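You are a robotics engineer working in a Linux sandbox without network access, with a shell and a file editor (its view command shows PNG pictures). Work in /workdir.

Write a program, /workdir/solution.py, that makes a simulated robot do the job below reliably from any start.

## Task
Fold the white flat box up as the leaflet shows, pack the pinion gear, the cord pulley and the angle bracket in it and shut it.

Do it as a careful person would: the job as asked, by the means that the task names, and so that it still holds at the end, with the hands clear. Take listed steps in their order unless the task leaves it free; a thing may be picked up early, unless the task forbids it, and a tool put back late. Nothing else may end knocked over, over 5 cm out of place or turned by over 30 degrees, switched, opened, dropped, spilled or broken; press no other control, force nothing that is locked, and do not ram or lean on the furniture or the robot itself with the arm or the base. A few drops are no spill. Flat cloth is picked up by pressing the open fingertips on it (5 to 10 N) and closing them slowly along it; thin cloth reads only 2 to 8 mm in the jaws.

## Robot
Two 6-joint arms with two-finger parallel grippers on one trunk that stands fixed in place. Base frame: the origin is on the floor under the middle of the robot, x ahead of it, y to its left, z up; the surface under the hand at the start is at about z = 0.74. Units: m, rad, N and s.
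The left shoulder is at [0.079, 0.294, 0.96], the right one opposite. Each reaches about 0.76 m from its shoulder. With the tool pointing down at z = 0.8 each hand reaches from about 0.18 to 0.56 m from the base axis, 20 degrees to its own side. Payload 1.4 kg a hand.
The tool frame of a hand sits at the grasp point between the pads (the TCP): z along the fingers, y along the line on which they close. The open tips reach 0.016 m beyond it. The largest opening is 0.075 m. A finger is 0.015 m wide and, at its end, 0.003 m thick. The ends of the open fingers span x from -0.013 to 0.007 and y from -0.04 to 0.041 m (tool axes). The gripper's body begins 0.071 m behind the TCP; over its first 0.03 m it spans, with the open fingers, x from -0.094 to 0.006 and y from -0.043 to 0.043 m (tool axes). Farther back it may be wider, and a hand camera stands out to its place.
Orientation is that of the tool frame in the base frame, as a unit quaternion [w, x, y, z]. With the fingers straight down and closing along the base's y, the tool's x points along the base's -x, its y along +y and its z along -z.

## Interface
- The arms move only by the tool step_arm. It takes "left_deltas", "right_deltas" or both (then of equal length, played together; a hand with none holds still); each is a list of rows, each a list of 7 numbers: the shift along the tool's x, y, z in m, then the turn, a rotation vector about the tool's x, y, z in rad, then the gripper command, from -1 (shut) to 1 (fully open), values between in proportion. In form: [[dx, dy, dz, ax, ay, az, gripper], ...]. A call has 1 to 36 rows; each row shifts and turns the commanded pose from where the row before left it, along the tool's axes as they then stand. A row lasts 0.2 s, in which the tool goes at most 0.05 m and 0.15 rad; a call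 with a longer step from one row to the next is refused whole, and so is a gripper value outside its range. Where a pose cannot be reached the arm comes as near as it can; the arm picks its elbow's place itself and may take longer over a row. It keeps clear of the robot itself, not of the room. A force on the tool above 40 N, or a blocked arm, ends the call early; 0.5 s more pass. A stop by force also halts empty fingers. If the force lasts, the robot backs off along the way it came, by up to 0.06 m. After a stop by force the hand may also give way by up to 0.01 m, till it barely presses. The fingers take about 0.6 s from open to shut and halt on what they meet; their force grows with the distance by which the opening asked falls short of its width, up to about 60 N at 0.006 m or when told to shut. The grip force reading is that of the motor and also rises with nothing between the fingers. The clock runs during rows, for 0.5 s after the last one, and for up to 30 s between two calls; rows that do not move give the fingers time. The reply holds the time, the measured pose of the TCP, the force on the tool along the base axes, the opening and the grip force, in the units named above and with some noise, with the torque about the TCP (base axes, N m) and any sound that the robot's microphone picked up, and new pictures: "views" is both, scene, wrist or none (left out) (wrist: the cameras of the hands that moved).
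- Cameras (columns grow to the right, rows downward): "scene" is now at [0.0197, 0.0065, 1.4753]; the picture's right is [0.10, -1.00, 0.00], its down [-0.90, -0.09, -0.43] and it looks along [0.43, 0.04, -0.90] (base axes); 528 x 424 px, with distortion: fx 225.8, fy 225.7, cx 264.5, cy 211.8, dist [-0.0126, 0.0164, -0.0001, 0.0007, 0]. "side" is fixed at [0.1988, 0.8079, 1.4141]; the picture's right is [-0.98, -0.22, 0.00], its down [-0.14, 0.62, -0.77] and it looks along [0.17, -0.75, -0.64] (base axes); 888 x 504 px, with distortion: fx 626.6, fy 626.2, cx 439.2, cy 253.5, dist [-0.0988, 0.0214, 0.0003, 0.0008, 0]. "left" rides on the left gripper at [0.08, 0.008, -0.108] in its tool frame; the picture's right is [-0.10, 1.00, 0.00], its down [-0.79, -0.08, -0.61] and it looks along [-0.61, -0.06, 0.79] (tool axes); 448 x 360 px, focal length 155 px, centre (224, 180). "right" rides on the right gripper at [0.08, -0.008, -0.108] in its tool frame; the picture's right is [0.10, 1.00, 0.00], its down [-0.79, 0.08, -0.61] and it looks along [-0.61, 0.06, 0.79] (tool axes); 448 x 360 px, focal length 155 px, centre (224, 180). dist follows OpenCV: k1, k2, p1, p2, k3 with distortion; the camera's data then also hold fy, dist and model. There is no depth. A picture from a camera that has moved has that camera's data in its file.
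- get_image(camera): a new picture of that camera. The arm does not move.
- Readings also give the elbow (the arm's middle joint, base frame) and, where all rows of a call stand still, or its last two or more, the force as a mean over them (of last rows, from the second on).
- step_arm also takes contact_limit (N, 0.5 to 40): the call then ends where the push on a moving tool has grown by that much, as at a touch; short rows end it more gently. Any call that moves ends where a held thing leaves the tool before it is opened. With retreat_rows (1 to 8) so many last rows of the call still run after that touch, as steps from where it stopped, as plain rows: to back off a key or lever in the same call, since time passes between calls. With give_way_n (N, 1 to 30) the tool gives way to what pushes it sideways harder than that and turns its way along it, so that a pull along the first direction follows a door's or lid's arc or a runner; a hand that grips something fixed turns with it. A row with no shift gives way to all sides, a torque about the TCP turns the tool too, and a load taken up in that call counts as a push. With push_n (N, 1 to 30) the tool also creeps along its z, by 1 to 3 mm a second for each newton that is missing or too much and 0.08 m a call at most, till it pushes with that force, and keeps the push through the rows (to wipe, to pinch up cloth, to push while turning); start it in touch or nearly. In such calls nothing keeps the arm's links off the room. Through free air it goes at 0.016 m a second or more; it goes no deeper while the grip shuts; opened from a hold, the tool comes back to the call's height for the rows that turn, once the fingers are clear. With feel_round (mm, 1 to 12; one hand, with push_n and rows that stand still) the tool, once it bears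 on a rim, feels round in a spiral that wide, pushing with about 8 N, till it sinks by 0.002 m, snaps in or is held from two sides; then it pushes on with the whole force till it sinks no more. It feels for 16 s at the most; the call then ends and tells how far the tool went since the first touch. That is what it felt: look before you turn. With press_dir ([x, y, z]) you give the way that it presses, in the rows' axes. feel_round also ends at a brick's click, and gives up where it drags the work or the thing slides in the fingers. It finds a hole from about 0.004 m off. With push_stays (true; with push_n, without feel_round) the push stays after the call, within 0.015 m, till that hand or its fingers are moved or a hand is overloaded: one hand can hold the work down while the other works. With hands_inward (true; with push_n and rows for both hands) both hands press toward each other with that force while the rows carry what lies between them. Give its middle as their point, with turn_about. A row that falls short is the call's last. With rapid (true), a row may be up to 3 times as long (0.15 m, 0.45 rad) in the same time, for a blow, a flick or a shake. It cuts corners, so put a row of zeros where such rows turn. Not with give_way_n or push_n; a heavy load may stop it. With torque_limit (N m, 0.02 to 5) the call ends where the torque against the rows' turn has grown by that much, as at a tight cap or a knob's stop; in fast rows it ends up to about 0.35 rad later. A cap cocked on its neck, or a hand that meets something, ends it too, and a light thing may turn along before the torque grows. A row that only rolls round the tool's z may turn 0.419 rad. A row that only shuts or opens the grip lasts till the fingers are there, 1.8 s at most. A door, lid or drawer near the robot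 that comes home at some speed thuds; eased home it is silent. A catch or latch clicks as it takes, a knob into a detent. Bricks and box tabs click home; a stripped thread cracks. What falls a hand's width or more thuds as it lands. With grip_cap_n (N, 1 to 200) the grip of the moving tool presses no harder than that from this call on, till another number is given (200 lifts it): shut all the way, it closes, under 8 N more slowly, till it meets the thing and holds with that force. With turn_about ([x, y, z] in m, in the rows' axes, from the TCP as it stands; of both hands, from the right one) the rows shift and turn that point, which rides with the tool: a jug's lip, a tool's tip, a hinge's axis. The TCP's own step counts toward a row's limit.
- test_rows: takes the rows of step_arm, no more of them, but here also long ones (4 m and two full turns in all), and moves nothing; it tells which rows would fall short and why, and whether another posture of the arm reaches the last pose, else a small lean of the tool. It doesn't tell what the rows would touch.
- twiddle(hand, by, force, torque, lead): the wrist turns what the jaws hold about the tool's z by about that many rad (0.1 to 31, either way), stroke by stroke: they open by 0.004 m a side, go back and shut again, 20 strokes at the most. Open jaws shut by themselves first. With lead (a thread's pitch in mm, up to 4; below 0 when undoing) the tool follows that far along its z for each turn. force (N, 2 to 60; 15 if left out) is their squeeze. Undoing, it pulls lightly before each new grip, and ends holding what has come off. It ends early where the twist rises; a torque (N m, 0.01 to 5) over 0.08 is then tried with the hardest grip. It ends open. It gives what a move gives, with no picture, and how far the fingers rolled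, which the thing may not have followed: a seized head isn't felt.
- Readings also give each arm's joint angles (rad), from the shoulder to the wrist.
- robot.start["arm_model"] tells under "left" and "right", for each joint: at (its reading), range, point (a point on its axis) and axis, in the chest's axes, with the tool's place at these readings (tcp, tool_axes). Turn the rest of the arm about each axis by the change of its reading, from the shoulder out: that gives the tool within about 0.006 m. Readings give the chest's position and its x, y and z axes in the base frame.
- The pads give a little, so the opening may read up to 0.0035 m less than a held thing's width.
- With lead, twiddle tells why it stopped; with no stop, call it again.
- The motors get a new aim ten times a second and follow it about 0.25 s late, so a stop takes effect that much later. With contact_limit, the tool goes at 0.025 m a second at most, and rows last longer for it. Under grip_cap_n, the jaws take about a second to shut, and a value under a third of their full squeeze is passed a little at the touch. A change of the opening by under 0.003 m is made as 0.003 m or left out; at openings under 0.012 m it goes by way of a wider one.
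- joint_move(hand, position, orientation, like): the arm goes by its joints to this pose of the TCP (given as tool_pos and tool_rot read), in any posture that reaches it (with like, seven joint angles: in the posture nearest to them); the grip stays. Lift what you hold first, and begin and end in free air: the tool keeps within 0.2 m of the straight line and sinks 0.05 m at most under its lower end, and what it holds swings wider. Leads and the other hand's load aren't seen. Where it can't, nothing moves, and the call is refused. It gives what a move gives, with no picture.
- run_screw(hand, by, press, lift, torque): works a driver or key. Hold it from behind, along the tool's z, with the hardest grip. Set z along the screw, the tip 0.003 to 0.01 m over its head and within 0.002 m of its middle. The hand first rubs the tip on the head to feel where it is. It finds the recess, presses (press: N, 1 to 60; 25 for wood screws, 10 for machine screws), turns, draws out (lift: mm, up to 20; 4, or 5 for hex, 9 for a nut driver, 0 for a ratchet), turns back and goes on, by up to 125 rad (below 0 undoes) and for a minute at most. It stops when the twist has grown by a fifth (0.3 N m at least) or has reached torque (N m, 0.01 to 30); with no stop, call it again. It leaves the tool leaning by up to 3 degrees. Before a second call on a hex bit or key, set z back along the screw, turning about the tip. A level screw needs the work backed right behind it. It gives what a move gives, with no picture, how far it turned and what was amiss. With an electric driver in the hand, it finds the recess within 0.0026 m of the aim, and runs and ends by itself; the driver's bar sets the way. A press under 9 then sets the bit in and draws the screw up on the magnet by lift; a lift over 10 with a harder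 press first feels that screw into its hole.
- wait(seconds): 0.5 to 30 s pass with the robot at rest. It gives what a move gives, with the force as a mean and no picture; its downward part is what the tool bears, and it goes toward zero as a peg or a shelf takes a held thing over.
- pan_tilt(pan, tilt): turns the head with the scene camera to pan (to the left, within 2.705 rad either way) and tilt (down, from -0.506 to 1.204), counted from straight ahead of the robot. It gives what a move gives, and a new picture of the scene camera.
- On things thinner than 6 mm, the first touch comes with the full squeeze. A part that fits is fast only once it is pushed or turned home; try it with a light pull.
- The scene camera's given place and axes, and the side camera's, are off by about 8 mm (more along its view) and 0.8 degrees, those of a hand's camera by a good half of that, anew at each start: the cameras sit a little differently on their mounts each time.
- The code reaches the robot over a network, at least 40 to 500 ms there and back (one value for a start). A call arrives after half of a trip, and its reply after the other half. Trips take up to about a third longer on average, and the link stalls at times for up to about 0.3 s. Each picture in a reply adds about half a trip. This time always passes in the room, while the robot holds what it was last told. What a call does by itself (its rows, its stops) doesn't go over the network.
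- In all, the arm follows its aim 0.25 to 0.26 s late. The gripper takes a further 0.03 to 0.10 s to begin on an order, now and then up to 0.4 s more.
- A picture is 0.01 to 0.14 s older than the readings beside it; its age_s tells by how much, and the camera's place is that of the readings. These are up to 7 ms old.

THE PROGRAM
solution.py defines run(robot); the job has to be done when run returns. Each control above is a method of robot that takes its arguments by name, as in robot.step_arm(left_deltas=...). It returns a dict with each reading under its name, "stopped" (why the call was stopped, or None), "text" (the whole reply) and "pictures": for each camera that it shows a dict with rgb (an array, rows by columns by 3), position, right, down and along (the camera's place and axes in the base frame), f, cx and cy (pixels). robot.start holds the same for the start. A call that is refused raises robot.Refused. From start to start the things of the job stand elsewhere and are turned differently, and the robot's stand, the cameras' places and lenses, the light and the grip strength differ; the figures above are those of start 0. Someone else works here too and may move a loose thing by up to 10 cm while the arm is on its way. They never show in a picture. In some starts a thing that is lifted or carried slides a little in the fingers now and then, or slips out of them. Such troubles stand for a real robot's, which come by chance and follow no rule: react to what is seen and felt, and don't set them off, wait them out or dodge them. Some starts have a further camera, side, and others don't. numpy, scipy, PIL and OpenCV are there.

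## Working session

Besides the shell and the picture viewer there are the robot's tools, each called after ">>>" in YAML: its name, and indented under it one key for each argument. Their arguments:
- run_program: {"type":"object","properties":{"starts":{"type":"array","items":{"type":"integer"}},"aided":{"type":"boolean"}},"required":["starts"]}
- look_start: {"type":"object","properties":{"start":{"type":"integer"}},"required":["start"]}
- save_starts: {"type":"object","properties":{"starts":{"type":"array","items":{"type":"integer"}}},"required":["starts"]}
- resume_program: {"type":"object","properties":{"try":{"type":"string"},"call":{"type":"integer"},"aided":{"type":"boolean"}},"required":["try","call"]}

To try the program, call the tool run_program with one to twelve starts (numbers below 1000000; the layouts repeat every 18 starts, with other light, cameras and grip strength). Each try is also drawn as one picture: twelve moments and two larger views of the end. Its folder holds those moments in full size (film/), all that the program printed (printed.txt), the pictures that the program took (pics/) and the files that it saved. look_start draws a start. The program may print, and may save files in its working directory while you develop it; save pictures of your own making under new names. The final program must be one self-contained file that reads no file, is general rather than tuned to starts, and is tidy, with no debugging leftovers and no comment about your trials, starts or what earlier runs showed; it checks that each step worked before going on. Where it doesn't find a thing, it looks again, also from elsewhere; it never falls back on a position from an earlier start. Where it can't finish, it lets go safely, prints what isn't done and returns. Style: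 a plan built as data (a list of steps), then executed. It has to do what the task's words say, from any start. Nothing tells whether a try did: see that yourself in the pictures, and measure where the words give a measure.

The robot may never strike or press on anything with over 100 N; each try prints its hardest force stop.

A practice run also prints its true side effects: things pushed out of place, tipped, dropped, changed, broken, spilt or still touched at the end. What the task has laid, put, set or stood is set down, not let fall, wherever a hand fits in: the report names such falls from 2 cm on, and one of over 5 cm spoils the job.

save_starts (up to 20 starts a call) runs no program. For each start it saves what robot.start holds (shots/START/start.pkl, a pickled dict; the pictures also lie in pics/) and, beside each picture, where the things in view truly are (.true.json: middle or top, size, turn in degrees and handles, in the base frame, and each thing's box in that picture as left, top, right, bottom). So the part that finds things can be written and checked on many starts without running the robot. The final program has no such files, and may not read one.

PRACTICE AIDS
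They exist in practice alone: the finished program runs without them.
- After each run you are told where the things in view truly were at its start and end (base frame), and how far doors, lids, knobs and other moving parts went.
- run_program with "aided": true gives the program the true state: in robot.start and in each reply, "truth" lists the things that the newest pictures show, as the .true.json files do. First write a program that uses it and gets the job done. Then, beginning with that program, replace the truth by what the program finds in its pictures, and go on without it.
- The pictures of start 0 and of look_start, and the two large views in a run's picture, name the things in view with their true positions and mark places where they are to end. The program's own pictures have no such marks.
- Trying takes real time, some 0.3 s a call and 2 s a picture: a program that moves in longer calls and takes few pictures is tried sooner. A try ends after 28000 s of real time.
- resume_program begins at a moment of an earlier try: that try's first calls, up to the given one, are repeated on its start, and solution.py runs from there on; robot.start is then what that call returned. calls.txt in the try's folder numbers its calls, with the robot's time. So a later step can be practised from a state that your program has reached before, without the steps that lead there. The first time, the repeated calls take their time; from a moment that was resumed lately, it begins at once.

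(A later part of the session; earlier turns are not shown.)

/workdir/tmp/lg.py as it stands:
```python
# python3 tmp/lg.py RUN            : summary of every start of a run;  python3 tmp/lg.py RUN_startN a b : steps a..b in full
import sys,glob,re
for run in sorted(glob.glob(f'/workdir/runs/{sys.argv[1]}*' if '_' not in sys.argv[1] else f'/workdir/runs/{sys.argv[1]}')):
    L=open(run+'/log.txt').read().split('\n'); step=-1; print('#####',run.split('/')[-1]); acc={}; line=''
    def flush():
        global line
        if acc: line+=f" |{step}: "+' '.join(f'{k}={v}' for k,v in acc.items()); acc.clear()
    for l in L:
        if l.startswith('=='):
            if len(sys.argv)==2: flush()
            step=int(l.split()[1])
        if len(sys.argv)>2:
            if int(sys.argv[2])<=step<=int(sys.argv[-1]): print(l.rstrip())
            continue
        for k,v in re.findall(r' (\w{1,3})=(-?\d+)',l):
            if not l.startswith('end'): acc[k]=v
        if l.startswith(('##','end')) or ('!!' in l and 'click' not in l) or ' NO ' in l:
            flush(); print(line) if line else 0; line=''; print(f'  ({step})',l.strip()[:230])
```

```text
truly, at the end (base frame, m): white flat box middle [0.373, -0.022, 0.741], turned 0.0 degrees; pinion gear middle [0.323, -0.021, 0.754], turned 92.0 degrees; white flat box inside top [0.373, -0.021, 0.743], turned 0.0 degrees; cord pulley middle [0.362, 0.01, 0.753], turned -163.0 degrees; angle bracket middle [0.394, -0.027, 0.754], turned -178.0 degrees; white flat box wall top middle [0.374, -0.082, 0.779], turned to 86.8 degrees (shut 90.0, open 0.0); white flat box left front ear middle [0.31, -0.082, 0.76], turned to 89.5 degrees (shut 90.0, open 0.0); white flat box front wall middle [0.374, -0.085, 0.76], turned to 89.2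 degrees (shut 90.0, open 0.0); white flat box inner wall middle [0.374, -0.078, 0.761], turned to 92.1 degrees (shut 90.0, open 0.0); white flat box lid flap middle [0.374, -0.073, 0.759], turned to 82.7 degrees (shut 90.0, open 0.0); white flat box right front ear middle [0.437, -0.081, 0.76], turned to 89.5 degrees (shut 90.0, open 0.0); white flat box left back ear middle [0.308, 0.037, 0.76], turned to 89.2 degrees (shut 90.0, open 0.0); white flat box back wall middle [0.373, 0.041, 0.76], turned to 86.2 degrees (shut 90.0, open 0.0); white flat box left side middle [0.287, -0.023, 0.76], turned to 89.8 degrees (shut 90.0, open 0.0); white flat box left lid wing middle [0.292, -0.017, 0.762], turned to 91.1 degrees (shut 90.0, open 0.0); white flat box lid middle [0.373, -0.015, 0.776], turned to 96.4 degrees (shut 90.0, open 0.0)
truly, parts that move: white flat box left side turns from 90 (shut) to 0 (open) degrees: 0 at the start, 0 to 144.7 on the way, 89.8 at the end; white flat box left front ear turns from 90 (shut) to 0 (open) degrees: 0 at the start, -24.9 to 148.8 on the way, 89.5 at the end; white flat box left back ear turns from 90 (shut) to 0 (open) degrees: 0 at the start, -24.8 to 142.1 on the way, 89.2 at the end; white flat box front wall turns from 90 (shut) to 0 (open) degrees: -0 at the start, -0.1 to 90.7 on the way, 89.2 at the end; white flat box back wall turns from 90 (shut) to 0 (open) degrees: -0 at the start, -3.9 to 90.8 on the way, 86.2 at the end; white flat box wall top turns from 90 (shut) to 0 (open) degrees: -0 at the start, -0 to 98.4 on the way, 86.8 at the end; white flat box inner wall turns from 90 (shut) to 0 (open) degrees: -0 at the start, -0 to 109.7 on the way, 92.1 at the end; white flat box left lid wing turns from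 90 (shut) to 0 (open) degrees: 0 at the start, 0 to 153.2 on the way, 91.1 at the end
[298] The box is folded, packed and shut.

start 49: the program ran to its end; ended at 666 s after 301 calls; force stops 0; side effects: none; picture: runs/077_start49/film.png
truly, at the start (base frame, m): white flat box middle [0.365, 0.139, 0.741], turned -126.0 degrees; pinion gear middle [0.446, 0.39, 0.751], turned 56.0 degrees; white flat box inside top [0.366, 0.138, 0.743], turned -126.0 degrees; cord pulley middle [0.454, -0.157, 0.75], turned -17.0 degrees; angle bracket middle [0.274, -0.168, 0.751], turned -115.0 degrees; white flat box left front ear middle [0.361, 0.272, 0.741], turned to 0.0 degrees (shut 90.0, open 0.0); white flat box left side middle [0.427, 0.223, 0.741], turned to 0.0 degrees (shut 90.0, open 0.0); white flat box front wall middle [0.299, 0.187, 0.741], turned to -0.0 degrees (shut 90.0, open 0.0); white flat box wall top middle [0.282, 0.2, 0.741], turned to -0.0 degrees (shut 90.0, open 0.0); white flat box inner wall middle [0.264, 0.212, 0.741], turned to -0.0 degrees (shut 90.0, open 0.0); white flat box left back ear middle [0.492, 0.176, 0.741], turned to 0.0 degrees (shut 90.0, open 0.0); white flat box back wall middle [0.43, 0.091, 0.741], turned to -0.0 degrees (shut 90.0, open 0.0); white flat box right front ear middle [0.237, 0.103, 0.741], turned to -0.0 degrees (shut 90.0, open 0.0); white flat box right side middle [0.303, 0.054, 0.741], turned to 0.0 degrees (shut 90.0, open 0.0); white flat box right back ear middle [0.368, 0.007, 0.741], turned to 0.0 degrees (shut 90.0, open 0.0); white flat box left lid wing middle [0.55, 0.121, 0.741], turned to 0.0 degrees (shut 90.0, open 0.0)
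truly, at the end (base frame, m): white flat box middle [0.374, -0.021, 0.741], turned 1.0 degrees; pinion gear middle [0.322, -0.018, 0.754], turned 54.0 degrees; white flat box inside top [0.374, -0.02, 0.743], turned 1.0 degrees; cord pulley middle [0.361, 0.012, 0.753], turned -33.0 degrees; angle bracket middle [0.396, -0.029, 0.754], turned -179.0 degrees; white flat box wall top middle [0.375, -0.081, 0.779], turned to 86.3 degrees (shut 90.0, open 0.0); white flat box left front ear middle [0.311, -0.081, 0.76], turned to 89.5 degrees (shut 90.0, open 0.0); white flat box front wall middle [0.375, -0.084, 0.76], turned to 89.2 degrees (shut 90.0, open 0.0); white flat box inner wall middle [0.375, -0.077, 0.761], turned to 92.6 degrees (shut 90.0, open 0.0); white flat box lid flap middle [0.375, -0.072, 0.759], turned to 82.6 degrees (shut 90.0, open 0.0); white flat box right front ear middle [0.439, -0.08, 0.76], turned to 89.5 degrees (shut 90.0, open 0.0); white flat box left back ear middle [0.308, 0.037, 0.76], turned to 89.2 degrees (shut 90.0, open 0.0); white flat box left side middle [0.288, -0.022, 0.76], turned to 89.8 degrees (shut 90.0, open 0.0); white flat box back wall middle [0.374, 0.043, 0.76], turned to 86.3 degrees (shut 90.0, open 0.0); white flat box left lid wing middle [0.293, -0.017, 0.762], turned to 91.2 degrees (shut 90.0, open 0.0); white flat box lid middle [0.374, -0.014, 0.776], turned to 96.5 degrees (shut 90.0, open 0.0)
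truly, parts that move: white flat box left front ear turns from 90 (shut) to 0 (open) degrees: 0 at the start, -28.8 to 148 on the way, 89.5 at the end; white flat box left side turns from 90 (shut) to 0 (open) degrees: 0 at the start, 0 to 146.5 on the way, 89.8 at the end; white flat box front wall turns from 90 (shut) to 0 (open) degrees: -0 at the start, -0.1 to 90.7 on the way, 89.2 at the end; white flat box wall top turns from 90 (shut) to 0 (open) degrees: -0 at the start, -0 to 98.3 on the way, 86.3 at the end; white flat box inner wall turns from 90 (shut) to 0 (open) degrees: -0 at the start, -0 to 110.1 on the way, 92.6 at the end; white flat box left back ear turns from 90 (shut) to 0 (open) degrees: 0 at the start, -28.8 to 143.6 on the way, 89.2 at the end; white flat box back wall turns from 90 (shut) to 0 (open) degrees: -0 at the start, -3.8 to 90.8 on the way, 86.3 at the end; white flat box right front ear turns from 90 (shut) to 0 (open) degrees: -0 at the start, -24.2 to 148.9 on the way, 89.5 at the end
[300] The box is folded, packed and shut.

start 42: the program ran to its end; ended at 735 s after 300 calls; force stops 0; side effects: none; picture: runs/077_start42/film.png
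truly, at the start (base frame, m): white flat box middle [0.321, 0.126, 0.741], turned -94.0 degrees; pinion gear middle [0.254, 0.312, 0.751], turned 0.0 degrees; white flat box inside top [0.323, 0.126, 0.743], turned -94.0 degrees; cord pulley middle [0.334, -0.133, 0.75], turned -103.0 degrees; angle bracket middle [0.203, -0.077, 0.751], turned -107.0 degrees; white flat box left side middle [0.329, 0.231, 0.741], turned to 0.0 degrees (shut 90.0, open 0.0); white flat box left front ear middle [0.247, 0.237, 0.741], turned to 0.0 degrees (shut 90.0, open 0.0); white flat box right front ear middle [0.232, 0.027, 0.741], turned to 0.0 degrees (shut 90.0, open 0.0); white flat box right side middle [0.314, 0.021, 0.741], turned to 0.0 degrees (shut 90.0, open 0.0); white flat box left back ear middle [0.409, 0.225, 0.741], turned to 0.0 degrees (shut 90.0, open 0.0); white flat box front wall middle [0.24, 0.132, 0.741], turned to -0.0 degrees (shut 90.0, open 0.0); white flat box right back ear middle [0.394, 0.016, 0.741], turned to 0.0 degrees (shut 90.0, open 0.0); white flat box wall top middle [0.219, 0.133, 0.741], turned to -0.0 degrees (shut 90.0, open 0.0); white flat box inner wall middle [0.197, 0.135, 0.741], turned to 0.0 degrees (shut 90.0, open 0.0); white flat box back wall middle [0.402, 0.12, 0.741], turned to -0.0 degrees (shut 90.0, open 0.0); white flat box left lid wing middle [0.488, 0.21, 0.741], turned to 0.0 degrees (shut 90.0, open 0.0)
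truly, at the end (base frame, m): white flat box middle [0.363, -0.026, 0.741], turned 0.0 degrees; pinion gear middle [0.314, -0.025, 0.754], turned -60.0 degrees; white flat box inside top [0.363, -0.024, 0.743], turned 0.0 degrees; cord pulley middle [0.356, 0.006, 0.753], turned -122.0 degrees; angle bracket middle [0.397, -0.036, 0.754], turned 0.0 degrees; white flat box wall top middle [0.363, -0.086, 0.779], turned to 86.5 degrees (shut 90.0, open 0.0); white flat box left front ear middle [0.299, -0.086, 0.76], turned to 89.5 degrees (shut 90.0, open 0.0); white flat box front wall middle [0.363, -0.089, 0.76], turned to 89.2 degrees (shut 90.0, open 0.0); white flat box inner wall middle [0.363, -0.082, 0.761], turned to 92.4 degrees (shut 90.0, open 0.0); white flat box lid flap middle [0.363, -0.077, 0.758], turned to 82.5 degrees (shut 90.0, open 0.0); white flat box right front ear middle [0.427, -0.085, 0.76], turned to 89.4 degrees (shut 90.0, open 0.0); white flat box left back ear middle [0.298, 0.033, 0.76], turned to 89.2 degrees (shut 90.0, open 0.0); white flat box back wall middle [0.363, 0.038, 0.76], turned to 86.3 degrees (shut 90.0, open 0.0); white flat box left side middle [0.276, -0.026, 0.76], turned to 89.8 degrees (shut 90.0, open 0.0); white flat box left lid wing middle [0.281, -0.021, 0.762], turned to 91.1 degrees (shut 90.0, open 0.0); white flat box lid middle [0.363, -0.019, 0.775], turned to 96.6 degrees (shut 90.0, open 0.0)
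truly, parts that move: white flat box left side turns from 90 (shut) to 0 (open) degrees: 0 at the start, 0 to 147.1 on the way, 89.8 at the end; white flat box left front ear turns from 90 (shut) to 0 (open) degrees: 0 at the start, -31.6 to 148.5 on the way, 89.5 at the end; white flat box right front ear turns from 90 (shut) to 0 (open) degrees: 0 at the start, -30.4 to 149.3 on the way, 89.4 at the end; white flat box right side turns from 90 (shut) to 0 (open) degrees: 0 at the start, 0 to 146.9 on the way, 88.7 at the end; white flat box left back ear turns from 90 (shut) to 0 (open) degrees: 0 at the start, -31.6 to 146 on the way, 89.2 at the end; white flat box front wall turns from 90 (shut) to 0 (open) degrees: -0 at the start, -0.1 to 90.7 on the way, 89.2 at the end; white flat box right back ear turns from 90 (shut) to 0 (open) degrees: 0 at the start, -30.3 to 142.4 on the way, 89.2 at the end; white flat box wall top turns from 90 (shut) to 0 (open) degrees: -0 at the start, -0 to 98.3 on the way, 86.5 at the end
[299] The box is folded, packed and shut.

start 43: the program ran to its end; ended at 724 s after 299 calls; force stops 0; side effects: none; picture: runs/077_start43/film.png
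truly, at the start (base frame, m): white flat box middle [0.405, -0.035, 0.741], turned -72.0 degrees; pinion gear middle [0.261, 0.198, 0.751], turned 120.0 degrees; white flat box inside top [0.406, -0.035, 0.743], turned -72.0 degrees; cord pulley middle [0.422, -0.251, 0.75], turned -30.0 degrees; angle bracket middle [0.298, -0.209, 0.751], turned -119.0 degrees; white flat box left front ear middle [0.294, 0.039, 0.741], turned to 0.0 degrees (shut 90.0, open 0.0); white flat box right front ear middle [0.359, -0.161, 0.741], turned to 0.0 degrees (shut 90.0, open 0.0); white flat box left side middle [0.372, 0.065, 0.741], turned to 0.0 degrees (shut 90.0, open 0.0); white flat box wall top middle [0.307, -0.067, 0.741], turned to -0.0 degrees (shut 90.0, open 0.0); white flat box front wall middle [0.327, -0.061, 0.741], turned to -0.0 degrees (shut 90.0, open 0.0); white flat box right side middle [0.437, -0.135, 0.741], turned to 0.0 degrees (shut 90.0, open 0.0); white flat box inner wall middle [0.286, -0.074, 0.741], turned to 0.0 degrees (shut 90.0, open 0.0); white flat box left back ear middle [0.449, 0.089, 0.741], turned to 0.0 degrees (shut 90.0, open 0.0); white flat box right back ear middle [0.514, -0.11, 0.741], turned to 0.0 degrees (shut 90.0, open 0.0); white flat box back wall middle [0.482, -0.01, 0.741], turned to -0.0 degrees (shut 90.0, open 0.0); white flat box left lid wing middle [0.527, 0.105, 0.741], turned to 0.0 degrees (shut 90.0, open 0.0)
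truly, at the end (base frame, m): white flat box middle [0.367, -0.036, 0.741], turned -2.0 degrees; pinion gear middle [0.313, -0.032, 0.754], turned -179.0 degrees; white flat box inside top [0.367, -0.034, 0.743], turned -2.0 degrees; cord pulley middle [0.356, -0.004, 0.753], turned -30.0 degrees; angle bracket middle [0.391, -0.044, 0.754], turned 178.0 degrees; white flat box wall top middle [0.365, -0.095, 0.779], turned to 87.5 degrees (shut 90.0, open 0.0); white flat box left front ear middle [0.301, -0.092, 0.76], turned to 89.4 degrees (shut 90.0, open 0.0); white flat box front wall middle [0.365, -0.098, 0.76], turned to 89.2 degrees (shut 90.0, open 0.0); white flat box inner wall middle [0.365, -0.091, 0.761], turned to 91.4 degrees (shut 90.0, open 0.0); white flat box lid flap middle [0.365, -0.087, 0.759], turned to 82.9 degrees (shut 90.0, open 0.0); white flat box right front ear middle [0.428, -0.098, 0.76], turned to 89.4 degrees (shut 90.0, open 0.0); white flat box left back ear middle [0.304, 0.026, 0.76], turned to 89.2 degrees (shut 90.0, open 0.0); white flat box back wall middle [0.37, 0.028, 0.76], turned to 86.2 degrees (shut 90.0, open 0.0); white flat box left side middle [0.281, -0.032, 0.76], turned to 89.8 degrees (shut 90.0, open 0.0); white flat box left lid wing middle [0.286, -0.027, 0.762], turned to 91.1 degrees (shut 90.0, open 0.0); white flat box lid middle [0.367, -0.028, 0.776], turned to 96.2 degrees (shut 90.0, open 0.0)
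truly, parts that move: white flat box left front ear turns from 90 (shut) to 0 (open) degrees: 0 at the start, -23.5 to 149.2 on the way, 89.4 at the end; white flat box right front ear turns from 90 (shut) to 0 (open) degrees: 0 at the start, -30.7 to 148.6 on the way, 89.4 at the end; white flat box left side turns from 90 (shut) to 0 (open) degrees: 0 at the start, 0 to 144.2 on the way, 89.8 at the end; white flat box wall top turns from 90 (shut) to 0 (open) degrees: -0 at the start, -0 to 98.3 on the way, 87.5 at the end; white flat box front wall turns from 90 (shut) to 0 (open) degrees: -0 at the start, -0.1 to 90.7 on the way, 89.2 at the end; white flat box right side turns from 90 (shut) to 0 (open) degrees: 0 at the start, 0 to 146.9 on the way, 88.8 at the end; white flat box inner wall turns from 90 (shut) to 0 (open) degrees: 0 at the start, 0 to 109.9 on the way, 91.4 at the end; white flat box left back ear turns from 90 (shut) to 0 (open) degrees: 0 at the start, -23.5 to 142.1 on the way, 89.2 at the end
[298] The box is folded, packed and shut.

start 45: the program ran to its end; ended at 654 s after 298 calls; force stops 0; side effects: none; picture: runs/077_start45/film.png
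truly, at the start (base frame, m): white flat box middle [0.38, -0.029, 0.741], turned -101.0 degrees; pinion gear middle [0.405, 0.187, 0.751], turned -20.0 degrees; white flat box inside top [0.382, -0.03, 0.743], turned -101.0 degrees; cord pulley middle [0.406, -0.218, 0.75], turned -96.0 degrees; angle bracket middle [0.34, -0.349, 0.751], turned -107.0 degrees; white flat box left front ear middle [0.32, 0.09, 0.741], turned to 0.0 degrees (shut 90.0, open 0.0); white flat box left side middle [0.401, 0.074, 0.741], turned to 0.0 degrees (shut 90.0, open 0.0); white flat box front wall middle [0.3, -0.013, 0.741], turned to -0.0 degrees (shut 90.0, open 0.0); white flat box wall top middle [0.279, -0.009, 0.741], turned to -0.0 degrees (shut 90.0, open 0.0); white flat box inner wall middle [0.258, -0.005, 0.741], turned to 0.0 degrees (shut 90.0, open 0.0); white flat box right side middle [0.36, -0.132, 0.741], turned to 0.0 degrees (shut 90.0, open 0.0); white flat box right front ear middle [0.279, -0.116, 0.741], turned to 0.0 degrees (shut 90.0, open 0.0); white flat box right back ear middle [0.439, -0.148, 0.741], turned to 0.0 degrees (shut 90.0, open 0.0); white flat box left back ear middle [0.479, 0.058, 0.741], turned to 0.0 degrees (shut 90.0, open 0.0); white flat box back wall middle [0.46, -0.045, 0.741], turned to -0.0 degrees (shut 90.0, open 0.0); white flat box right lid wing middle [0.518, -0.154, 0.741], turned to 0.0 degrees (shut 90.0, open 0.0)
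truly, at the end (base frame, m): white flat box middle [0.371, -0.023, 0.741], turned 1.0 degrees; pinion gear middle [0.317, -0.021, 0.754], turned -5.0 degrees; white flat box inside top [0.371, -0.021, 0.743], turned 1.0 degrees; cord pulley middle [0.354, 0.011, 0.753], turned -96.0 degrees; angle bracket middle [0.395, -0.031, 0.754], turned -177.0 degrees; white flat box wall top middle [0.372, -0.083, 0.779], turned to 86.8 degrees (shut 90.0, open 0.0); white flat box left front ear middle [0.308, -0.083, 0.76], turned to 89.4 degrees (shut 90.0, open 0.0); white flat box front wall middle [0.372, -0.086, 0.76], turned to 89.2 degrees (shut 90.0, open 0.0); white flat box inner wall middle [0.372, -0.079, 0.761], turned to 92.1 degrees (shut 90.0, open 0.0); white flat box lid flap middle [0.371, -0.074, 0.761], turned to 83.7 degrees (shut 90.0, open 0.0); white flat box right front ear middle [0.435, -0.081, 0.76], turned to 89.4 degrees (shut 90.0, open 0.0); white flat box left side middle [0.284, -0.024, 0.76], turned to 89.6 degrees (shut 90.0, open 0.0); white flat box left back ear middle [0.304, 0.035, 0.76], turned to 89.1 degrees (shut 90.0, open 0.0); white flat box left lid wing middle [0.289, -0.019, 0.763], turned to 91.1 degrees (shut 90.0, open 0.0); white flat box lid middle [0.371, -0.016, 0.777], turned to 95.4 degrees (shut 90.0, open 0.0); white flat box back wall middle [0.37, 0.041, 0.76], turned to 86.1 degrees (shut 90.0, open 0.0)
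truly, parts that move: white flat box left front ear turns from 90 (shut) to 0 (open) degrees: 0 at the start, -33 to 149.3 on the way, 89.4 at the end; white flat box left side turns from 90 (shut) to 0 (open) degrees: 0 at the start, 0 to 147.5 on the way, 89.6 at the end; white flat box front wall turns from 90 (shut) to 0 (open) degrees: -0 at the start, -0.1 to 90.7 on the way, 89.2 at the end; white flat box wall top turns from 90 (shut) to 0 (open) degrees: -0 at the start, -0 to 98.3 on the way, 86.8 at the end; white flat box inner wall turns from 90 (shut) to 0 (open) degrees: 0 at the start, -0.3 to 109.7 on the way, 92.1 at the end; white flat box right side turns from 90 (shut) to 0 (open) degrees: 0 at the start, 0 to 145.2 on the way, 88.7 at the end; white flat box right front ear turns from 90 (shut) to 0 (open) degrees: 0 at the start, -26.3 to 148.2 on the way, 89.4 at the end; white flat box right back ear turns from 90 (shut) to 0 (open) degrees: 0 at the start, -26.2 to 144.1 on the way, 89.2 at the end
[297] The box is folded, packed and shut.

start 47: the program ran to its end; ended at 671 s after 306 calls; force stops 0; side effects: none; picture: runs/077_start47/film.png
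truly, at the start (base frame, m): white flat box middle [0.366, 0.115, 0.741], turned -93.0 degrees; pinion gear middle [0.287, 0.308, 0.751], turned -7.0 degrees; white flat box inside top [0.368, 0.115, 0.743], turned -93.0 degrees; cord pulley middle [0.269, -0.054, 0.75], turned -51.0 degrees; angle bracket middle [0.289, -0.119, 0.751], turned 85.0 degrees; white flat box right front ear middle [0.279, 0.014, 0.741], turned to 0.0 degrees (shut 90.0, open 0.0); white flat box left side middle [0.372, 0.22, 0.741], turned to 0.0 degrees (shut 90.0, open 0.0); white flat box left front ear middle [0.29, 0.224, 0.741], turned to 0.0 degrees (shut 90.0, open 0.0); white flat box right side middle [0.361, 0.01, 0.741], turned to 0.0 degrees (shut 90.0, open 0.0); white flat box left back ear middle [0.452, 0.215, 0.741], turned to 0.0 degrees (shut 90.0, open 0.0); white flat box wall top middle [0.263, 0.12, 0.741], turned to -0.0 degrees (shut 90.0, open 0.0); white flat box front wall middle [0.285, 0.119, 0.741], turned to -0.0 degrees (shut 90.0, open 0.0); white flat box inner wall middle [0.242, 0.121, 0.741], turned to 0.0 degrees (shut 90.0, open 0.0); white flat box right back ear middle [0.441, 0.006, 0.741], turned to 0.0 degrees (shut 90.0, open 0.0); white flat box left lid wing middle [0.531, 0.202, 0.741], turned to 0.0 degrees (shut 90.0, open 0.0); white flat box back wall middle [0.447, 0.111, 0.741], turned to -0.0 degrees (shut 90.0, open 0.0)
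truly, at the end (base frame, m): white flat box middle [0.372, -0.037, 0.741], turned -3.0 degrees; pinion gear middle [0.321, -0.032, 0.754], turned -50.0 degrees; white flat box inside top [0.372, -0.036, 0.743], turned -3.0 degrees; cord pulley middle [0.362, -0.007, 0.753], turned -97.0 degrees; angle bracket middle [0.411, -0.05, 0.754], turned -4.0 degrees; white flat box wall top middle [0.369, -0.097, 0.779], turned to 86.9 degrees (shut 90.0, open 0.0); white flat box left front ear middle [0.305, -0.093, 0.76], turned to 89.5 degrees (shut 90.0, open 0.0); white flat box front wall middle [0.369, -0.1, 0.76], turned to 89.2 degrees (shut 90.0, open 0.0); white flat box inner wall middle [0.369, -0.093, 0.761], turned to 92.2 degrees (shut 90.0, open 0.0); white flat box lid flap middle [0.369, -0.088, 0.758], turned to 81.8 degrees (shut 90.0, open 0.0); white flat box right front ear middle [0.433, -0.1, 0.76], turned to 89.5 degrees (shut 90.0, open 0.0); white flat box left back ear middle [0.31, 0.026, 0.76], turned to 89.7 degrees (shut 90.0, open 0.0); white flat box back wall middle [0.376, 0.026, 0.76], turned to 86.4 degrees (shut 90.0, open 0.0); white flat box left side middle [0.286, -0.033, 0.76], turned to 89.8 degrees (shut 90.0, open 0.0); white flat box lid middle [0.373, -0.03, 0.775], turned to 96.9 degrees (shut 90.0, open 0.0); white flat box left lid wing middle [0.291, -0.027, 0.762], turned to 90.9 degrees (shut 90.0, open 0.0)
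truly, parts that move: white flat box right front ear turns from 90 (shut) to 0 (open) degrees: 0 at the start, -29 to 149.2 on the way, 89.5 at the end; white flat box left side turns from 90 (shut) to 0 (open) degrees: 0 at the start, 0 to 144 on the way, 89.8 at the end; white flat box left front ear turns from 90 (shut) to 0 (open) degrees: 0 at the start, -22.8 to 148.3 on the way, 89.5 at the end; white flat box right side turns from 90 (shut) to 0 (open) degrees: 0 at the start, 0 to 146.6 on the way, 89.8 at the end; white flat box left back ear turns from 90 (shut) to 0 (open) degrees: 0 at the start, -22.8 to 146.3 on the way, 89.7 at the end; white flat box wall top turns from 90 (shut) to 0 (open) degrees: -0 at the start, -0 to 98.6 on the way, 86.9 at the end; white flat box front wall turns from 90 (shut) to 0 (open) degrees: -0 at the start, -0 to 90.7 on the way, 89.2 at the end; white flat box inner wall turns from 90 (shut) to 0 (open) degrees: 0 at the start, 0 to 109.7 on the way, 92.2 at the end
[305] The box is folded, packed and shut.

start 52: the program ran to its end; ended at 742 s after 326 calls; force stops 0; side effects: none; picture: runs/077_start52/film.png
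truly, at the start (base frame, m): white flat box middle [0.347, 0.117, 0.741], turned -76.0 degrees; pinion gear middle [0.355, 0.315, 0.751], turned -12.0 degrees; white flat box inside top [0.348, 0.117, 0.743], turned -76.0 degrees; cord pulley middle [0.304, -0.167, 0.75], turned -79.0 degrees; angle bracket middle [0.405, -0.086, 0.751], turned -114.0 degrees; white flat box right front ear middle [0.292, -0.005, 0.741], turned to 0.0 degrees (shut 90.0, open 0.0); white flat box left side middle [0.321, 0.219, 0.741], turned to 0.0 degrees (shut 90.0, open 0.0); white flat box left front ear middle [0.242, 0.199, 0.741], turned to 0.0 degrees (shut 90.0, open 0.0); white flat box front wall middle [0.268, 0.097, 0.741], turned to -0.0 degrees (shut 90.0, open 0.0); white flat box wall top middle [0.246, 0.092, 0.741], turned to -0.0 degrees (shut 90.0, open 0.0); white flat box inner wall middle [0.226, 0.087, 0.741], turned to 0.0 degrees (shut 90.0, open 0.0); white flat box right side middle [0.372, 0.015, 0.741], turned to 0.0 degrees (shut 90.0, open 0.0); white flat box left back ear middle [0.399, 0.238, 0.741], turned to 0.0 degrees (shut 90.0, open 0.0); white flat box back wall middle [0.425, 0.136, 0.741], turned to -0.0 degrees (shut 90.0, open 0.0); white flat box right back ear middle [0.45, 0.034, 0.741], turned to 0.0 degrees (shut 90.0, open 0.0); white flat box left lid wing middle [0.479, 0.248, 0.741], turned to 0.0 degrees (shut 90.0, open 0.0)
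truly, at the end (base frame, m): white flat box middle [0.373, 0.002, 0.741], turned -3.0 degrees; pinion gear middle [0.322, 0.004, 0.754], turned -13.0 degrees; white flat box inside top [0.374, 0.003, 0.743], turned -3.0 degrees; cord pulley middle [0.363, 0.03, 0.753], turned -93.0 degrees; angle bracket middle [0.397, -0.008, 0.754], turned -180.0 degrees; white flat box lid flap middle [0.376, 0.048, 0.894], turned to -5.4 degrees (shut 90.0, open 0.0); white flat box lid middle [0.377, 0.069, 0.826], turned to 55.8 degrees (shut 90.0, open 0.0); white flat box left lid wing middle [0.294, 0.06, 0.824], turned to 88.6 degrees (shut 90.0, open 0.0); white flat box left back ear middle [0.311, 0.065, 0.76], turned to 86.9 degrees (shut 90.0, open 0.0); white flat box back wall middle [0.377, 0.076, 0.756], turned to 52.5 degrees (shut 90.0, open 0.0); white flat box right lid wing middle [0.458, 0.051, 0.824], turned to 89.5 degrees (shut 90.0, open 0.0); white flat box wall top middle [0.37, -0.058, 0.779], turned to 85.5 degrees (shut 90.0, open 0.0); white flat box left front ear middle [0.306, -0.054, 0.76], turned to 89.4 degrees (shut 90.0, open 0.0); white flat box front wall middle [0.37, -0.061, 0.76], turned to 89.2 degrees (shut 90.0, open 0.0); white flat box inner wall middle [0.37, -0.054, 0.761], turned to 93.4 degrees (shut 90.0, open 0.0); white flat box right back ear middle [0.442, 0.059, 0.76], turned to 85.6 degrees (shut 90.0, open 0.0)
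truly, parts that move: white flat box right front ear turns from 90 (shut) to 0 (open) degrees: 0 at the start, -32.2 to 149.2 on the way, 89.4 at the end; white flat box left side turns from 90 (shut) to 0 (open) degrees: 0 at the start, 0 to 143.3 on the way, 88.9 at the end; white flat box left front ear turns from 90 (shut) to 0 (open) degrees: 0 at the start, -21.1 to 148.5 on the way, 89.4 at the end; white flat box front wall turns from 90 (shut) to 0 (open) degrees: -0 at the start, -0 to 90.7 on the way, 89.2 at the end; white flat box wall top turns from 90 (shut) to 0 (open) degrees: -0 at the start, -0 to 98.4 on the way, 85.5 at the end; white flat box inner wall turns from 90 (shut) to 0 (open) degrees: 0 at the start, 0 to 109.9 on the way, 93.4 at the end; white flat box right side turns from 90 (shut) to 0 (open) degrees: 0 at the start, 0 to 147.3 on the way, 88.9 at the end; white flat box left back ear turns from 90 (shut) to 0 (open) degrees: 0 at the start, -21 to 145.9 on the way, 86.9 at the end
[284] Could not shut the lid: the lid does not stay shut
[301] Could not shut the lid: the flap does not go in
[321] Could not shut the lid: the flap does not go in
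[321] Not done: shut the lid.
```

```bash
cd /workdir; python3 tmp/lg.py 077 | cut -c1-260 | head -70; python3 tmp/lg.py 077_start52 22 23 | cut -c1-240
```

```text
##### 077_start36
 |7: rs=87 rfe=-13 rbe=-13 |8: ls=85 lfe=-9 lbe=-9 |9: rs=87 bw=-1 l=1 rbe=86 rfe=89 |10: rs=87 ls=86 lbe=86 lfe=89 bw=-0 l=0 |11: rs=87 ls=86 iw=9 wt=87
  (11) !! 184 ['stopped in row 4 (right hand): the held thing left the tool; the commanded pose is now the measured one']
 |11: iw=2 wt=51 rfe=86 |12: iw=2 wt=51 fw=24 |13: fw=87 rfe=90 rs=90 lfe=90 iw=48 ls=90 wt=98
  (13) !! 208 ['stopped in row 4 (right hand): the held thing left the tool; the commanded pose is now the measured one']
 |13: iw=101 ls=88 wt=80 fw=90 rs=88 |14: iw=91 wt=88 |19: iw=93 l=14 lf=2 bw=46 |20: l=1 rlw=93 lf=-1 |21: llw=91 l=-1 lf=-1 bw=44 |22: l=1 lf=55 |23: bw=87 lbe=89 l=96 rbe=89 lf=83 ls=90
  (23) ## The box is folded, packed and shut.
  (23) end 685 s box[383 -28]-1 gear[333 -23 754] pulley[377 2 753] bracket[405 -36 754] lfe=90 iw=93 ls=90 wt=86 fw=89 lbe=90 rfe=90 bw=86 rs=89 llw=91 l=97 rbe=90 rlw=92 lf=82
##### 077_start38
  (2) ## Could not set the pinion gear aside: the pinion gear is no longer there
 |7: rs=86 rfe=-10 rbe=-10 |8: ls=85 lbe=-8 lfe=-8 |9: rs=86 rbe=84 l=1 bw=-1 rfe=89 |10: lbe=84 ls=85 lfe=88 bw=-1 |11: rs=86 ls=85 bw=1 iw=1 wt=44 |12: iw=3 wt=44 fw=24 |13: fw=90 rfe=90 lfe=90 wt=98 ls=90 iw=48 rs=90
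  (13) !! 219 ['stopped in row 3 (right hand): the held thing left the tool; the commanded pose is now the measured one']
 |13: iw=82 ls=88 wt=82 fw=89 rs=88
  (13) !! 224 ['stopped in row 6 (right hand): the force on the tool passed its limit at 40 N (the readings are from after the stop); the commanded pose is now the me']
  (13) !! 225 ['stopped (right hand): the held thing left the tool; the commanded pose is now the measured one']
 |13: wt=79 fw=90 iw=102 |14: iw=93 wt=86 |19: iw=95 l=4 bw=47 lf=2
  (20) 289   see l NO 34/82 d[0 0 0] e[-10 -2 0]
 |20: l=4 rlw=93 bw=44 lf=-1 |21: llw=91 lf=-1 |22: lf=55 l=6 bw=42 |23: bw=89 lbe=91 l=94 rbe=91 wt=84 lf=86
  (23) ## The box is folded, packed and shut.
  (23) end 754 s box[381 -28]0 gear[331 -28 754] pulley[368 3 753] bracket[415 -36 754] llw=91 lbe=89 ls=90 l=94 bw=89 rfe=89 lf=86 iw=95 lfe=89 wt=84 fw=89 rs=90 rbe=89 rlw=93
##### 077_start39
 |7: rs=86 rbe=-12 rfe=-12 |8: ls=87 lbe=-14 lfe=-14 |9: rs=86 rbe=83 bw=-2 l=1 rfe=89 |10: lbe=87 ls=87 bw=-1 l=1 lfe=88 |11: rs=86 bw=0 ls=87 fw=-0 wt=55 iw=1 |12: wt=55 fw=26 |13: fw=90 rfe=89 lfe=89 wt=79 iw=99 rs=88 ls=88 |14: wt=89 iw=90 |19: iw=92 l=5 l
  (23) !! 299 ['stopped in row 5 (left hand): the force on the tool passed its limit at 40 N (the readings are from after the stop); the commanded pose is now the mea']
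 |23: lbe=89 bw=87 l=96 lf=83 ls=90
  (23) ## The box is folded, packed and shut.
  (23) end 697 s box[379 -25]1 gear[329 -26 754] pulley[373 5 753] bracket[400 -34 754] rs=89 rbe=89 rfe=89 lbe=89 ls=90 rlw=92 llw=92 lfe=89 bw=87 fw=89 wt=87 l=96 lf=83 iw=92
##### 077_start42
 |7: rs=87 rfe=-15 rbe=-15 |8: ls=88 lfe=-15 lbe=-15 |9: rs=88 rbe=85 rfe=89 bw=-0 l=0 |10: ls=88 lbe=87 bw=-0 lfe=88 |11: rs=88 ls=88 fw=-0 wt=91 iw=8
  (11) !! 171 ['stopped in row 4 (right hand): the held thing left the tool; the commanded pose is now the measured one']
 |11: wt=53 iw=1 |12: wt=53 fw=25 |13: fw=91 lfe=89 rfe=89 wt=79 iw=101 ls=88 rs=88 |14: fw=89 wt=88 iw=91 |19: iw=92 l=14 lf=2 bw=46 |20: l=1 rlw=92 lf=-1 |21: llw=91 lf=-1 |22: lf=55 |23: bw=86 lbe=89 l=95 rbe=89 wt=86 lf=82 ls=90
  (23) ## The box is folded, packed and shut.
  (23) end 734 s box[363 -26]0 gear[314 -25 754] pulley[356 6 753] bracket[397 -36 754] ls=90 lfe=90 lbe=89 fw=89 wt=86 iw=92 bw=86 llw=91 l=97 rs=89 rfe=89 rbe=89 rlw=92 lf=82
##### 077_start43
 |7: rs=88 rfe=-15 rbe=-15 |8: ls=86 lbe=-11 lfe=-11 |9: rs=88 rbe=85 bw=-0 l=1 rfe=89 |10: ls=86 lbe=85 lfe=89 bw=-0 l=0 |11: rs=88 ls=86 bw=1 iw=8 wt=94
  (11) !! 169 ['stopped in row 4 (right hand): the held thing left the tool; the commanded pose is now the measured one']
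 |11: rfe=86 iw=1 wt=52 |12: iw=2 wt=55 fw=22 |13: fw=88 rfe=89 lfe=90 iw=50 wt=98 ls=90 rs=90
  (13) !! 193 ['stopped in row 3 (right hand): the held thing left the tool; the commanded pose is now the measured one']
 |13: iw=101 rs=88 wt=79 fw=90 ls=88 |14: iw=90 wt=89 |19: iw=92 l=15 lf=2 bw=47 |20: l=1 rlw=92 lf=-1 |21: llw=91 l=1 lf=-1 |22: lf=55 bw=44 |23: bw=86 lbe=89 rbe=89 l=95 lf=83 wt=88 ls=90
  (23) ## The box is folded, packed and shut.
  (23) end 722 s box[367 -36]-2 gear[313 -32 754] pulley[356 -4 753] bracket[391 -44 754] rfe=89 rs=89 iw=91 wt=88 fw=89 ls=90 lbe=89 lfe=89 rbe=89 llw=91 bw=86 l=96 rlw=92 lf=83
##### 077_start44
 |7: rs=87 rfe=-14 rbe=-14 |8: ls=86 lfe=-11 lbe=-11 |9: rs=87 rbe=86 bw=-0 l=1 rfe=89 |10: ls=86 lbe=84 lfe=88 bw=-0 l=0 |11: rs=87 ls=86 iw=8 wt=97
  (11) !! 167 ['stopped in row 4 (right hand): the held thing left the tool; the commanded pose is now the measured one']
 |11: rs=84 iw=2 wt=56 |12: wt=56 fw=24 |13: fw=88 rfe=91 rs=90 iw=48 wt=98 lfe=90 ls=90
  (13) !! 190 ['stopped in row 4 (right hand): the held thing left the tool; the commanded pose is now the measured one']
 |13: iw=99 rs=88 wt=79 ls=88 fw=90 |14: iw=90 wt=88 |19: iw=92 l=14 lf=2 bw=46 |20: l=1
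  (20) 256   see l NO 41/95 d[0 0 0] e[-5 2 1]
 |20: rlw=92 l=1 lf=-1 |21: l=-0 llw=91 lf=-1 |22: lf=55 l=2 bw=43 |23: bw=86 rbe=90 lbe=90 l=97 lf=82 wt=87 ls=90
  (23) ## The box is folded, packed and shut.
  (23) end 656 s box[380 -31]-2 gear[327 -25 754] pulley[366 2 753] bracket[419 -39 754] lfe=90 rs=89 rfe=90 rbe=89 iw=92 wt=87 ls=90 fw=89 rlw=92 bw=86 lbe=89 l=97 llw=90 lf=82
##### 077_start45
 |7: rs=86 rfe=-12 rbe=-12 |8: ls=88 lfe=-16 lbe=-16 |9: rs=87 rbe=86 rfe=88 bw=-0 l=0 |10: ls=88 bw=-1 lbe=85 l=1 lfe=89 |11: rs=87 bw=0 ls=88 wt=95 iw=9
  (11) !! 161 ['stopped in row 4 (right hand): the held thing left the tool; the commanded pose is now the measured one']
  (11) !! 164 ['stopped in row 13 (left hand): the arm was blocked; the commanded pose is now the measured one']
 |11: rs=82 rfe=83 wt=55 iw=1 |12: iw=-0 fw=25 wt=56 |13: fw=88 rfe=92 lfe=89 wt=97 rs=91 iw=35 ls=90
  (13) !! 187 ['stopped in row 3 (right hand): the held thing left the tool; the commanded pose is now the measured one']
 |13: rs=88 rfe=89 iw=100 fw=90 wt=78 ls=88 |14: wt=89 iw=90 |19: iw=92 l=14 lf=2 bw=46 |20: l=1 rlw=92 lf=-1 |21: l=1 llw=91 lf=-1 |22: lf=54 bw=44 |23: bw=86 rbe=89 lbe=89 l=95 wt=87 lf=84 ls=90
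  (23) ## The box is folded, packed and shut.
  (23) end 653 s box[371 -23]1 gear[317 -21 754] pulley[354 11 753] bracket[395 -31 754] rs=89 rfe=89 rbe=89 lfe=89 ls=90 rlw=92 fw=89 wt=87 iw=92 bw=86 lbe=89 l=95 llw=91 lf=84
##### 077_start46
 |7: rs=88 rfe=-14 rbe=-14 |8: ls=86 lfe=-11 lbe=-11 |9: rs=88 rbe=84 bw=-2 l=1
  (9) !! 136 ['stopped in row 1 (right hand): the held thing left the tool; the commanded pose is now the measured one']
 |9: rfe=89 rs=88 |10: ls=86 lbe=87 bw=-0 lfe=89 |11: rs=88 ls=86 bw=1 iw=8 wt=93 fw=-0
  (11) !! 188 ['stopped in row 4 (right hand): the held thing left the tool; the commanded pose is now the measured one']
 |11: iw=1 wt=53 rfe=87 |12: wt=53 fw=25 |13: fw=88 lfe=90 rfe=90 iw=48 wt=98 ls=90 rs=90
  (13) !! 212 ['stopped in row 4 (right hand): the held thing left the tool; the commanded pose is now the measured one']
 |13: iw=103 wt=77 ls=88 rs=88 fw=91 |14: iw=90 wt=89 fw=89 |19: iw=92 bw=47 fw=91 l=15 lf=2 |20: l=1 rlw=93 lf=-1 |21: llw=90 l=0 lf=-1 |22: lf=55 l=2 |23: bw=52 lbe=87 l=49 rbe=86 wt=87 fw=89 lf=62
  (23) ## Could not shut the lid: the lid does not stay shut
 |23: iw=94 bw=87 l=96 lbe=90 rbe=90 lf=84 ls=90
  (23) ## The box is folded, packed and shut.
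##### 077_start52
== 22 fold the lid's flap in (call 258, 593 s)
260 clasp r[1 -60 17]F[0 0 -2]w8.8 box[391 -114]-32 gear[350 -86 754] pulley[396 -83 753] bracket[408 -132 754]
261   see s ok 54/56 d[3 -2 0] e[2 11 2]
262 fold_flap l[-1 170 127]w45.0
263 pinch_flap l[0 171 128]w2.0 lf=5
264 fold_flap l[0 165 111]w2.0 lf=107
265 fold_flap l[-15 150 189]w30.0 lf=55
== 23 shut the lid (call 265, 612 s)
267 clasp r[0 -60 18]F[0 0 -3]w8.8 box[374 -31]-2 gear[324 -27 754] pulley[363 -2 753] bracket[397 -38 754] bw=44
268   see s ok 67/69 d[3 -1 0] e[-1 9 2]
269 lower_lid l[-2 117 63]F[0 -1 -1]w0.0 bw=48
270 swing l[-2 51 71]F[0 -5 -2]w0.0 r[-4 -56 18]F[0 3 -3]w8.8 box[374 -29]-2 gear[324 -25 754] lbe=91 bw=91 l=21 rbe=91
271 lower_lid r[-7 -62 30]F[0 3 1]w22.4 box[371 -33]-2 gear[322 -27 754] pulley[361 -2 753] bracket[395 -38 754] wt=87 l=19
272 swing l[-2 34 60]F[-1 -3 -4]w0.0 r[-7 -63 29]F[0 1 0]w22.2 l=51
273 swing l[-2 31 56]F[0 -3 -4]w0.0 r[-6 -64 28]F[0 1 0]w22.2 l=60
274 lower_lid r[1 -83 60]w36.2 bracket[395 -40 754]
275   see r ok 91/99 d[-3 -1 0] e[-1 11 2]
276 tuck_flap l[2 32 58]F[0 -5 -7]w0.0 r[-1 -42 52]F[0 4 -1]w35.8 box[371 -35]-2 gear[322 -29 754] pulley[361 -4 753] l=57 lf=109
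277 tuck_flap l[1 28 50]F[0 -6 -13]w0.0 r[0 -43 25]F[0 3 2]w35.8 l=72
278 tuck_flap l[1 26 49]F[0 -6 -20]w0.0 r[0 -45 23]F[0 2 2]w36.0 lf=105
279 tuck_flap l[-1 21 41]F[0 -2 -19]w0.0 r[0 -85 66]w36.2 box[369 -42]-2 gear[320 -37 754] pulley[359 -12 753] bracket[393 -48 754] lbe=89 bw=86 l=94 rbe=89 lf=-20
280 shut_lid l[0 21 41]F[0 -1 -20]w0.0
282 shut_lid l[-2 45 89]w0.0 box[363 -58]-4 gear[313 -53 754] pulley[353 -28 753] bracket[386 -66 754] bw=53 l=56 rbe=86 lf=-3
      part gear [315 -46 0] m0.65 [313 -53 -14]
284   see s ok 57/75 d[7 16 13] e[2 8 2] l~40/3(56) lf~59/6(-3) lbe=87
284   see s ok 64/71 d[3 5 3] e[2 8 2] l~48/3(56) lf~58/6(-3)
284   see s ok 56/72 d[10 20 17] e[1 7 1] bw~59/3(53) l~32/4(56) lf~59/6(-3)
## Could not shut the lid: the lid does not stay shut
285 withdraw r[-56 -243 190]w52.2
286 withdraw l[-80 339 190]w16.0
      part gear [315 -46 0] m0.64 [313 -53 -14]
287   see s ok 63/71 d[4 0 0] e[2 8 2] l~48/3(56) lf~59/6(-3)
287   see s ok 56/74 d[8 20 15] e[2 7 2] l~40/3(56) lf~59/6(-3)
287   see s ok 56/72 d[12 23 19] e[2 7 1] bw~59/3(53) l~32/4(56) lf~59/6(-3)
288 clasp r[0 -60 81]w30.2
289   see r ok 80/89 d[-2 2 0] e[1 10 2] l~47/3(56) lf~58/6(-3)
290 clasp r[-1 -61 19]w30.2
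291 clasp r[-2 -61 18]F[0 0 -6]w8.8
292 clasp r[-1 -64 18]F[0 0 -2]w8.8 box[371 -35]-2 gear[321 -31 754] pulley[360 -5 753] bracket[394 -42 754]
293   see s ok 44/52 d[2 -1 0] e[0 10 2] l~47/2(56)
294 lower_lid l[-1 75 76]F[0 -1 -1]w0.0
295 swing l[-2 66 73]F[0 -2 -1]w0.0 r[-1 -54 18]F[0 2 -2]w8.8 box[372 -32]-2 gear[322 -27 754] pulley[361 -2 753] bracket[395 -38 754] bw=60
296 lower_lid r[-4 -56 32]F[0 0 1]w21.8 box[372 -25]-2 gear[322 -20 754] pulley[362 6 753] bracket[396 -31 754] bw=64 l=60
297 swing l[-3 32 59]F[0 -2 -3]w0.0 r[-5 -57 32]F[0 0 0]w21.8 box[371 -28]-2 gear[322 -23 754] pulley[361 2 753] bracket[395 -34 754] lbe=89 bw=82 l=73 rbe=89
298 lower_lid r[1 -82 61]w36.8
299   see r ok 98/105 d[-1 0 -1] e[-1 11 1] bw~88/2(82) l~68/2(74) lf~54/4(-3)
300 tuck_flap l[-1 32 58]F[-1 -4 -4]w0.0 r[1 -43 50]F[0 5 -3]w36.4 box[373 -6]-3 gear[323 -1 754] pulley[363 24 753] bracket[397 -13 754] l=80 lf=-15
301 tuck_flap l[-1 22 47]F[0 -4 -7]w0.0 r[1 -36 39]F[1 4 -2]w36.6 llw=90 bw=89 l=85 rlw=90 lf=-41
## Could not shut the lid: the flap does not go in
302 withdraw r[0 -67 67]w74.8 l=87 lf=-6
303 withdraw l[-1 39 97]w74.4 box[376 11]-2 gear[326 15 754] pulley[365 41 753] bracket[400 3 754] bw=78 l=70 lf=-4
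      part gear [325 22 0] m0.65 [326 15 -12]
306   see s ok 66/79 d[1 -1 1] e[0 10 2] l~46/3(56) lf~61/5(-4) lbe=87 bw=52 l=56 rbe=86
306   see s ok 62/73 d[5 15 16] e[-1 10 2] l~43/3(56) lf~61/4(-4)
306   see s ok 61/73 d[5 16 16] e[-1 10 2] bw~60/3(52) l~36/4(56) lf~60/5(-4)
306   see s ok 61/73 d[1 15 -4] e[0 10 2] l~43/3(56) lf~61/5(-4)
307 clasp r[0 -59 80]w30.2
308   see r ok 84/91 d[-1 1 0] e[-1 11 2] l~46/3(56) lf~61/5(-4)
309 clasp r[0 -61 19]w30.2
310 clasp r[-1 -61 18]F[-1 0 -5]w8.8 gear[325 13 754] pulley[365 39 753] iw=94
311 clasp r[1 -57 18]F[1 -1 -1]w8.8 box[371 -26]-2 t1 gear[321 -22 755] pulley[361 4 754] bracket[395 -33 755]
312   see s ok 42/52 d[2 1 0] e[2 9 2] l~46/2(55)
313 lower_lid l[-1 76 78]F[0 -1 -1]w0.0
314 swing l[-4 65 71]F[0 -1 -1]w0.0 r[-2 -59 18]F[0 1 0]w8.8 bw=59
315 lower_lid r[-5 -64 34]F[0 0 0]w21.8 box[371 -23]-2 gear[321 -18 754] pulley[361 7 753] bracket[396 -30 754] bw=60 l=59
316 swing l[-2 31 63]F[0 -2 -4]w0.0 r[-6 -68 30]F[0 1 -1]w21.8 box[373 -33]-2 gear[322 -28 754] pulley[362 -2 753] bracket[397 -40 754] bw=77 l=68 rbe=88
317 swing l[-3 29 57]F[0 -1 -3]w0.0 r[-6 -64 30]F[0 1 -1]w21.8 lbe=89 bw=80 l=74
318 lower_lid r[0 -83 60]w36.8
319   see r ok 94/101 d[-1 -1 -1] e[-1 10 1] bw~88/1(80) l~67/2(74) lf~54/4(-4)
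320 tuck_flap l[-2 34 53]F[0 -4 -4]w0.0 r[1 -42 52]F[0 5 -4]w36.4 box[373 -14]-3 gear[322 -11 754] pulley[363 15 753] bracket[397 -23 754] bw=83 l=82 lf=-40
321 tuck_flap l[-1 27 44]F[0 -4 -9]w0.0 r[1 -36 39]F[0 4 -3]w36.6 bw=87 l=89 lf=-50
## Could not shut the lid: the flap does not go in
## Not done: shut the lid.
322 withdraw r[0 -69 68]w74.8 bw=89 lf=-15
323 withdraw l[-1 45 95]w75.0 box[373 2]-3 gear[322 4 754] pulley[363 30 753] bracket[397 -8 754] bw=77 l=69 lf=-6
end 742 s box[373 2]-3 gear[322 4 754] pulley[363 30 753] bracket[397 -8 754] ls=89 lfe=89 lbe=87 llw=89 fw=89 bw=52 wt=86 iw=93 l=56 rfe=89 rs=89 rbe=86 rlw=90 lf=-5
```

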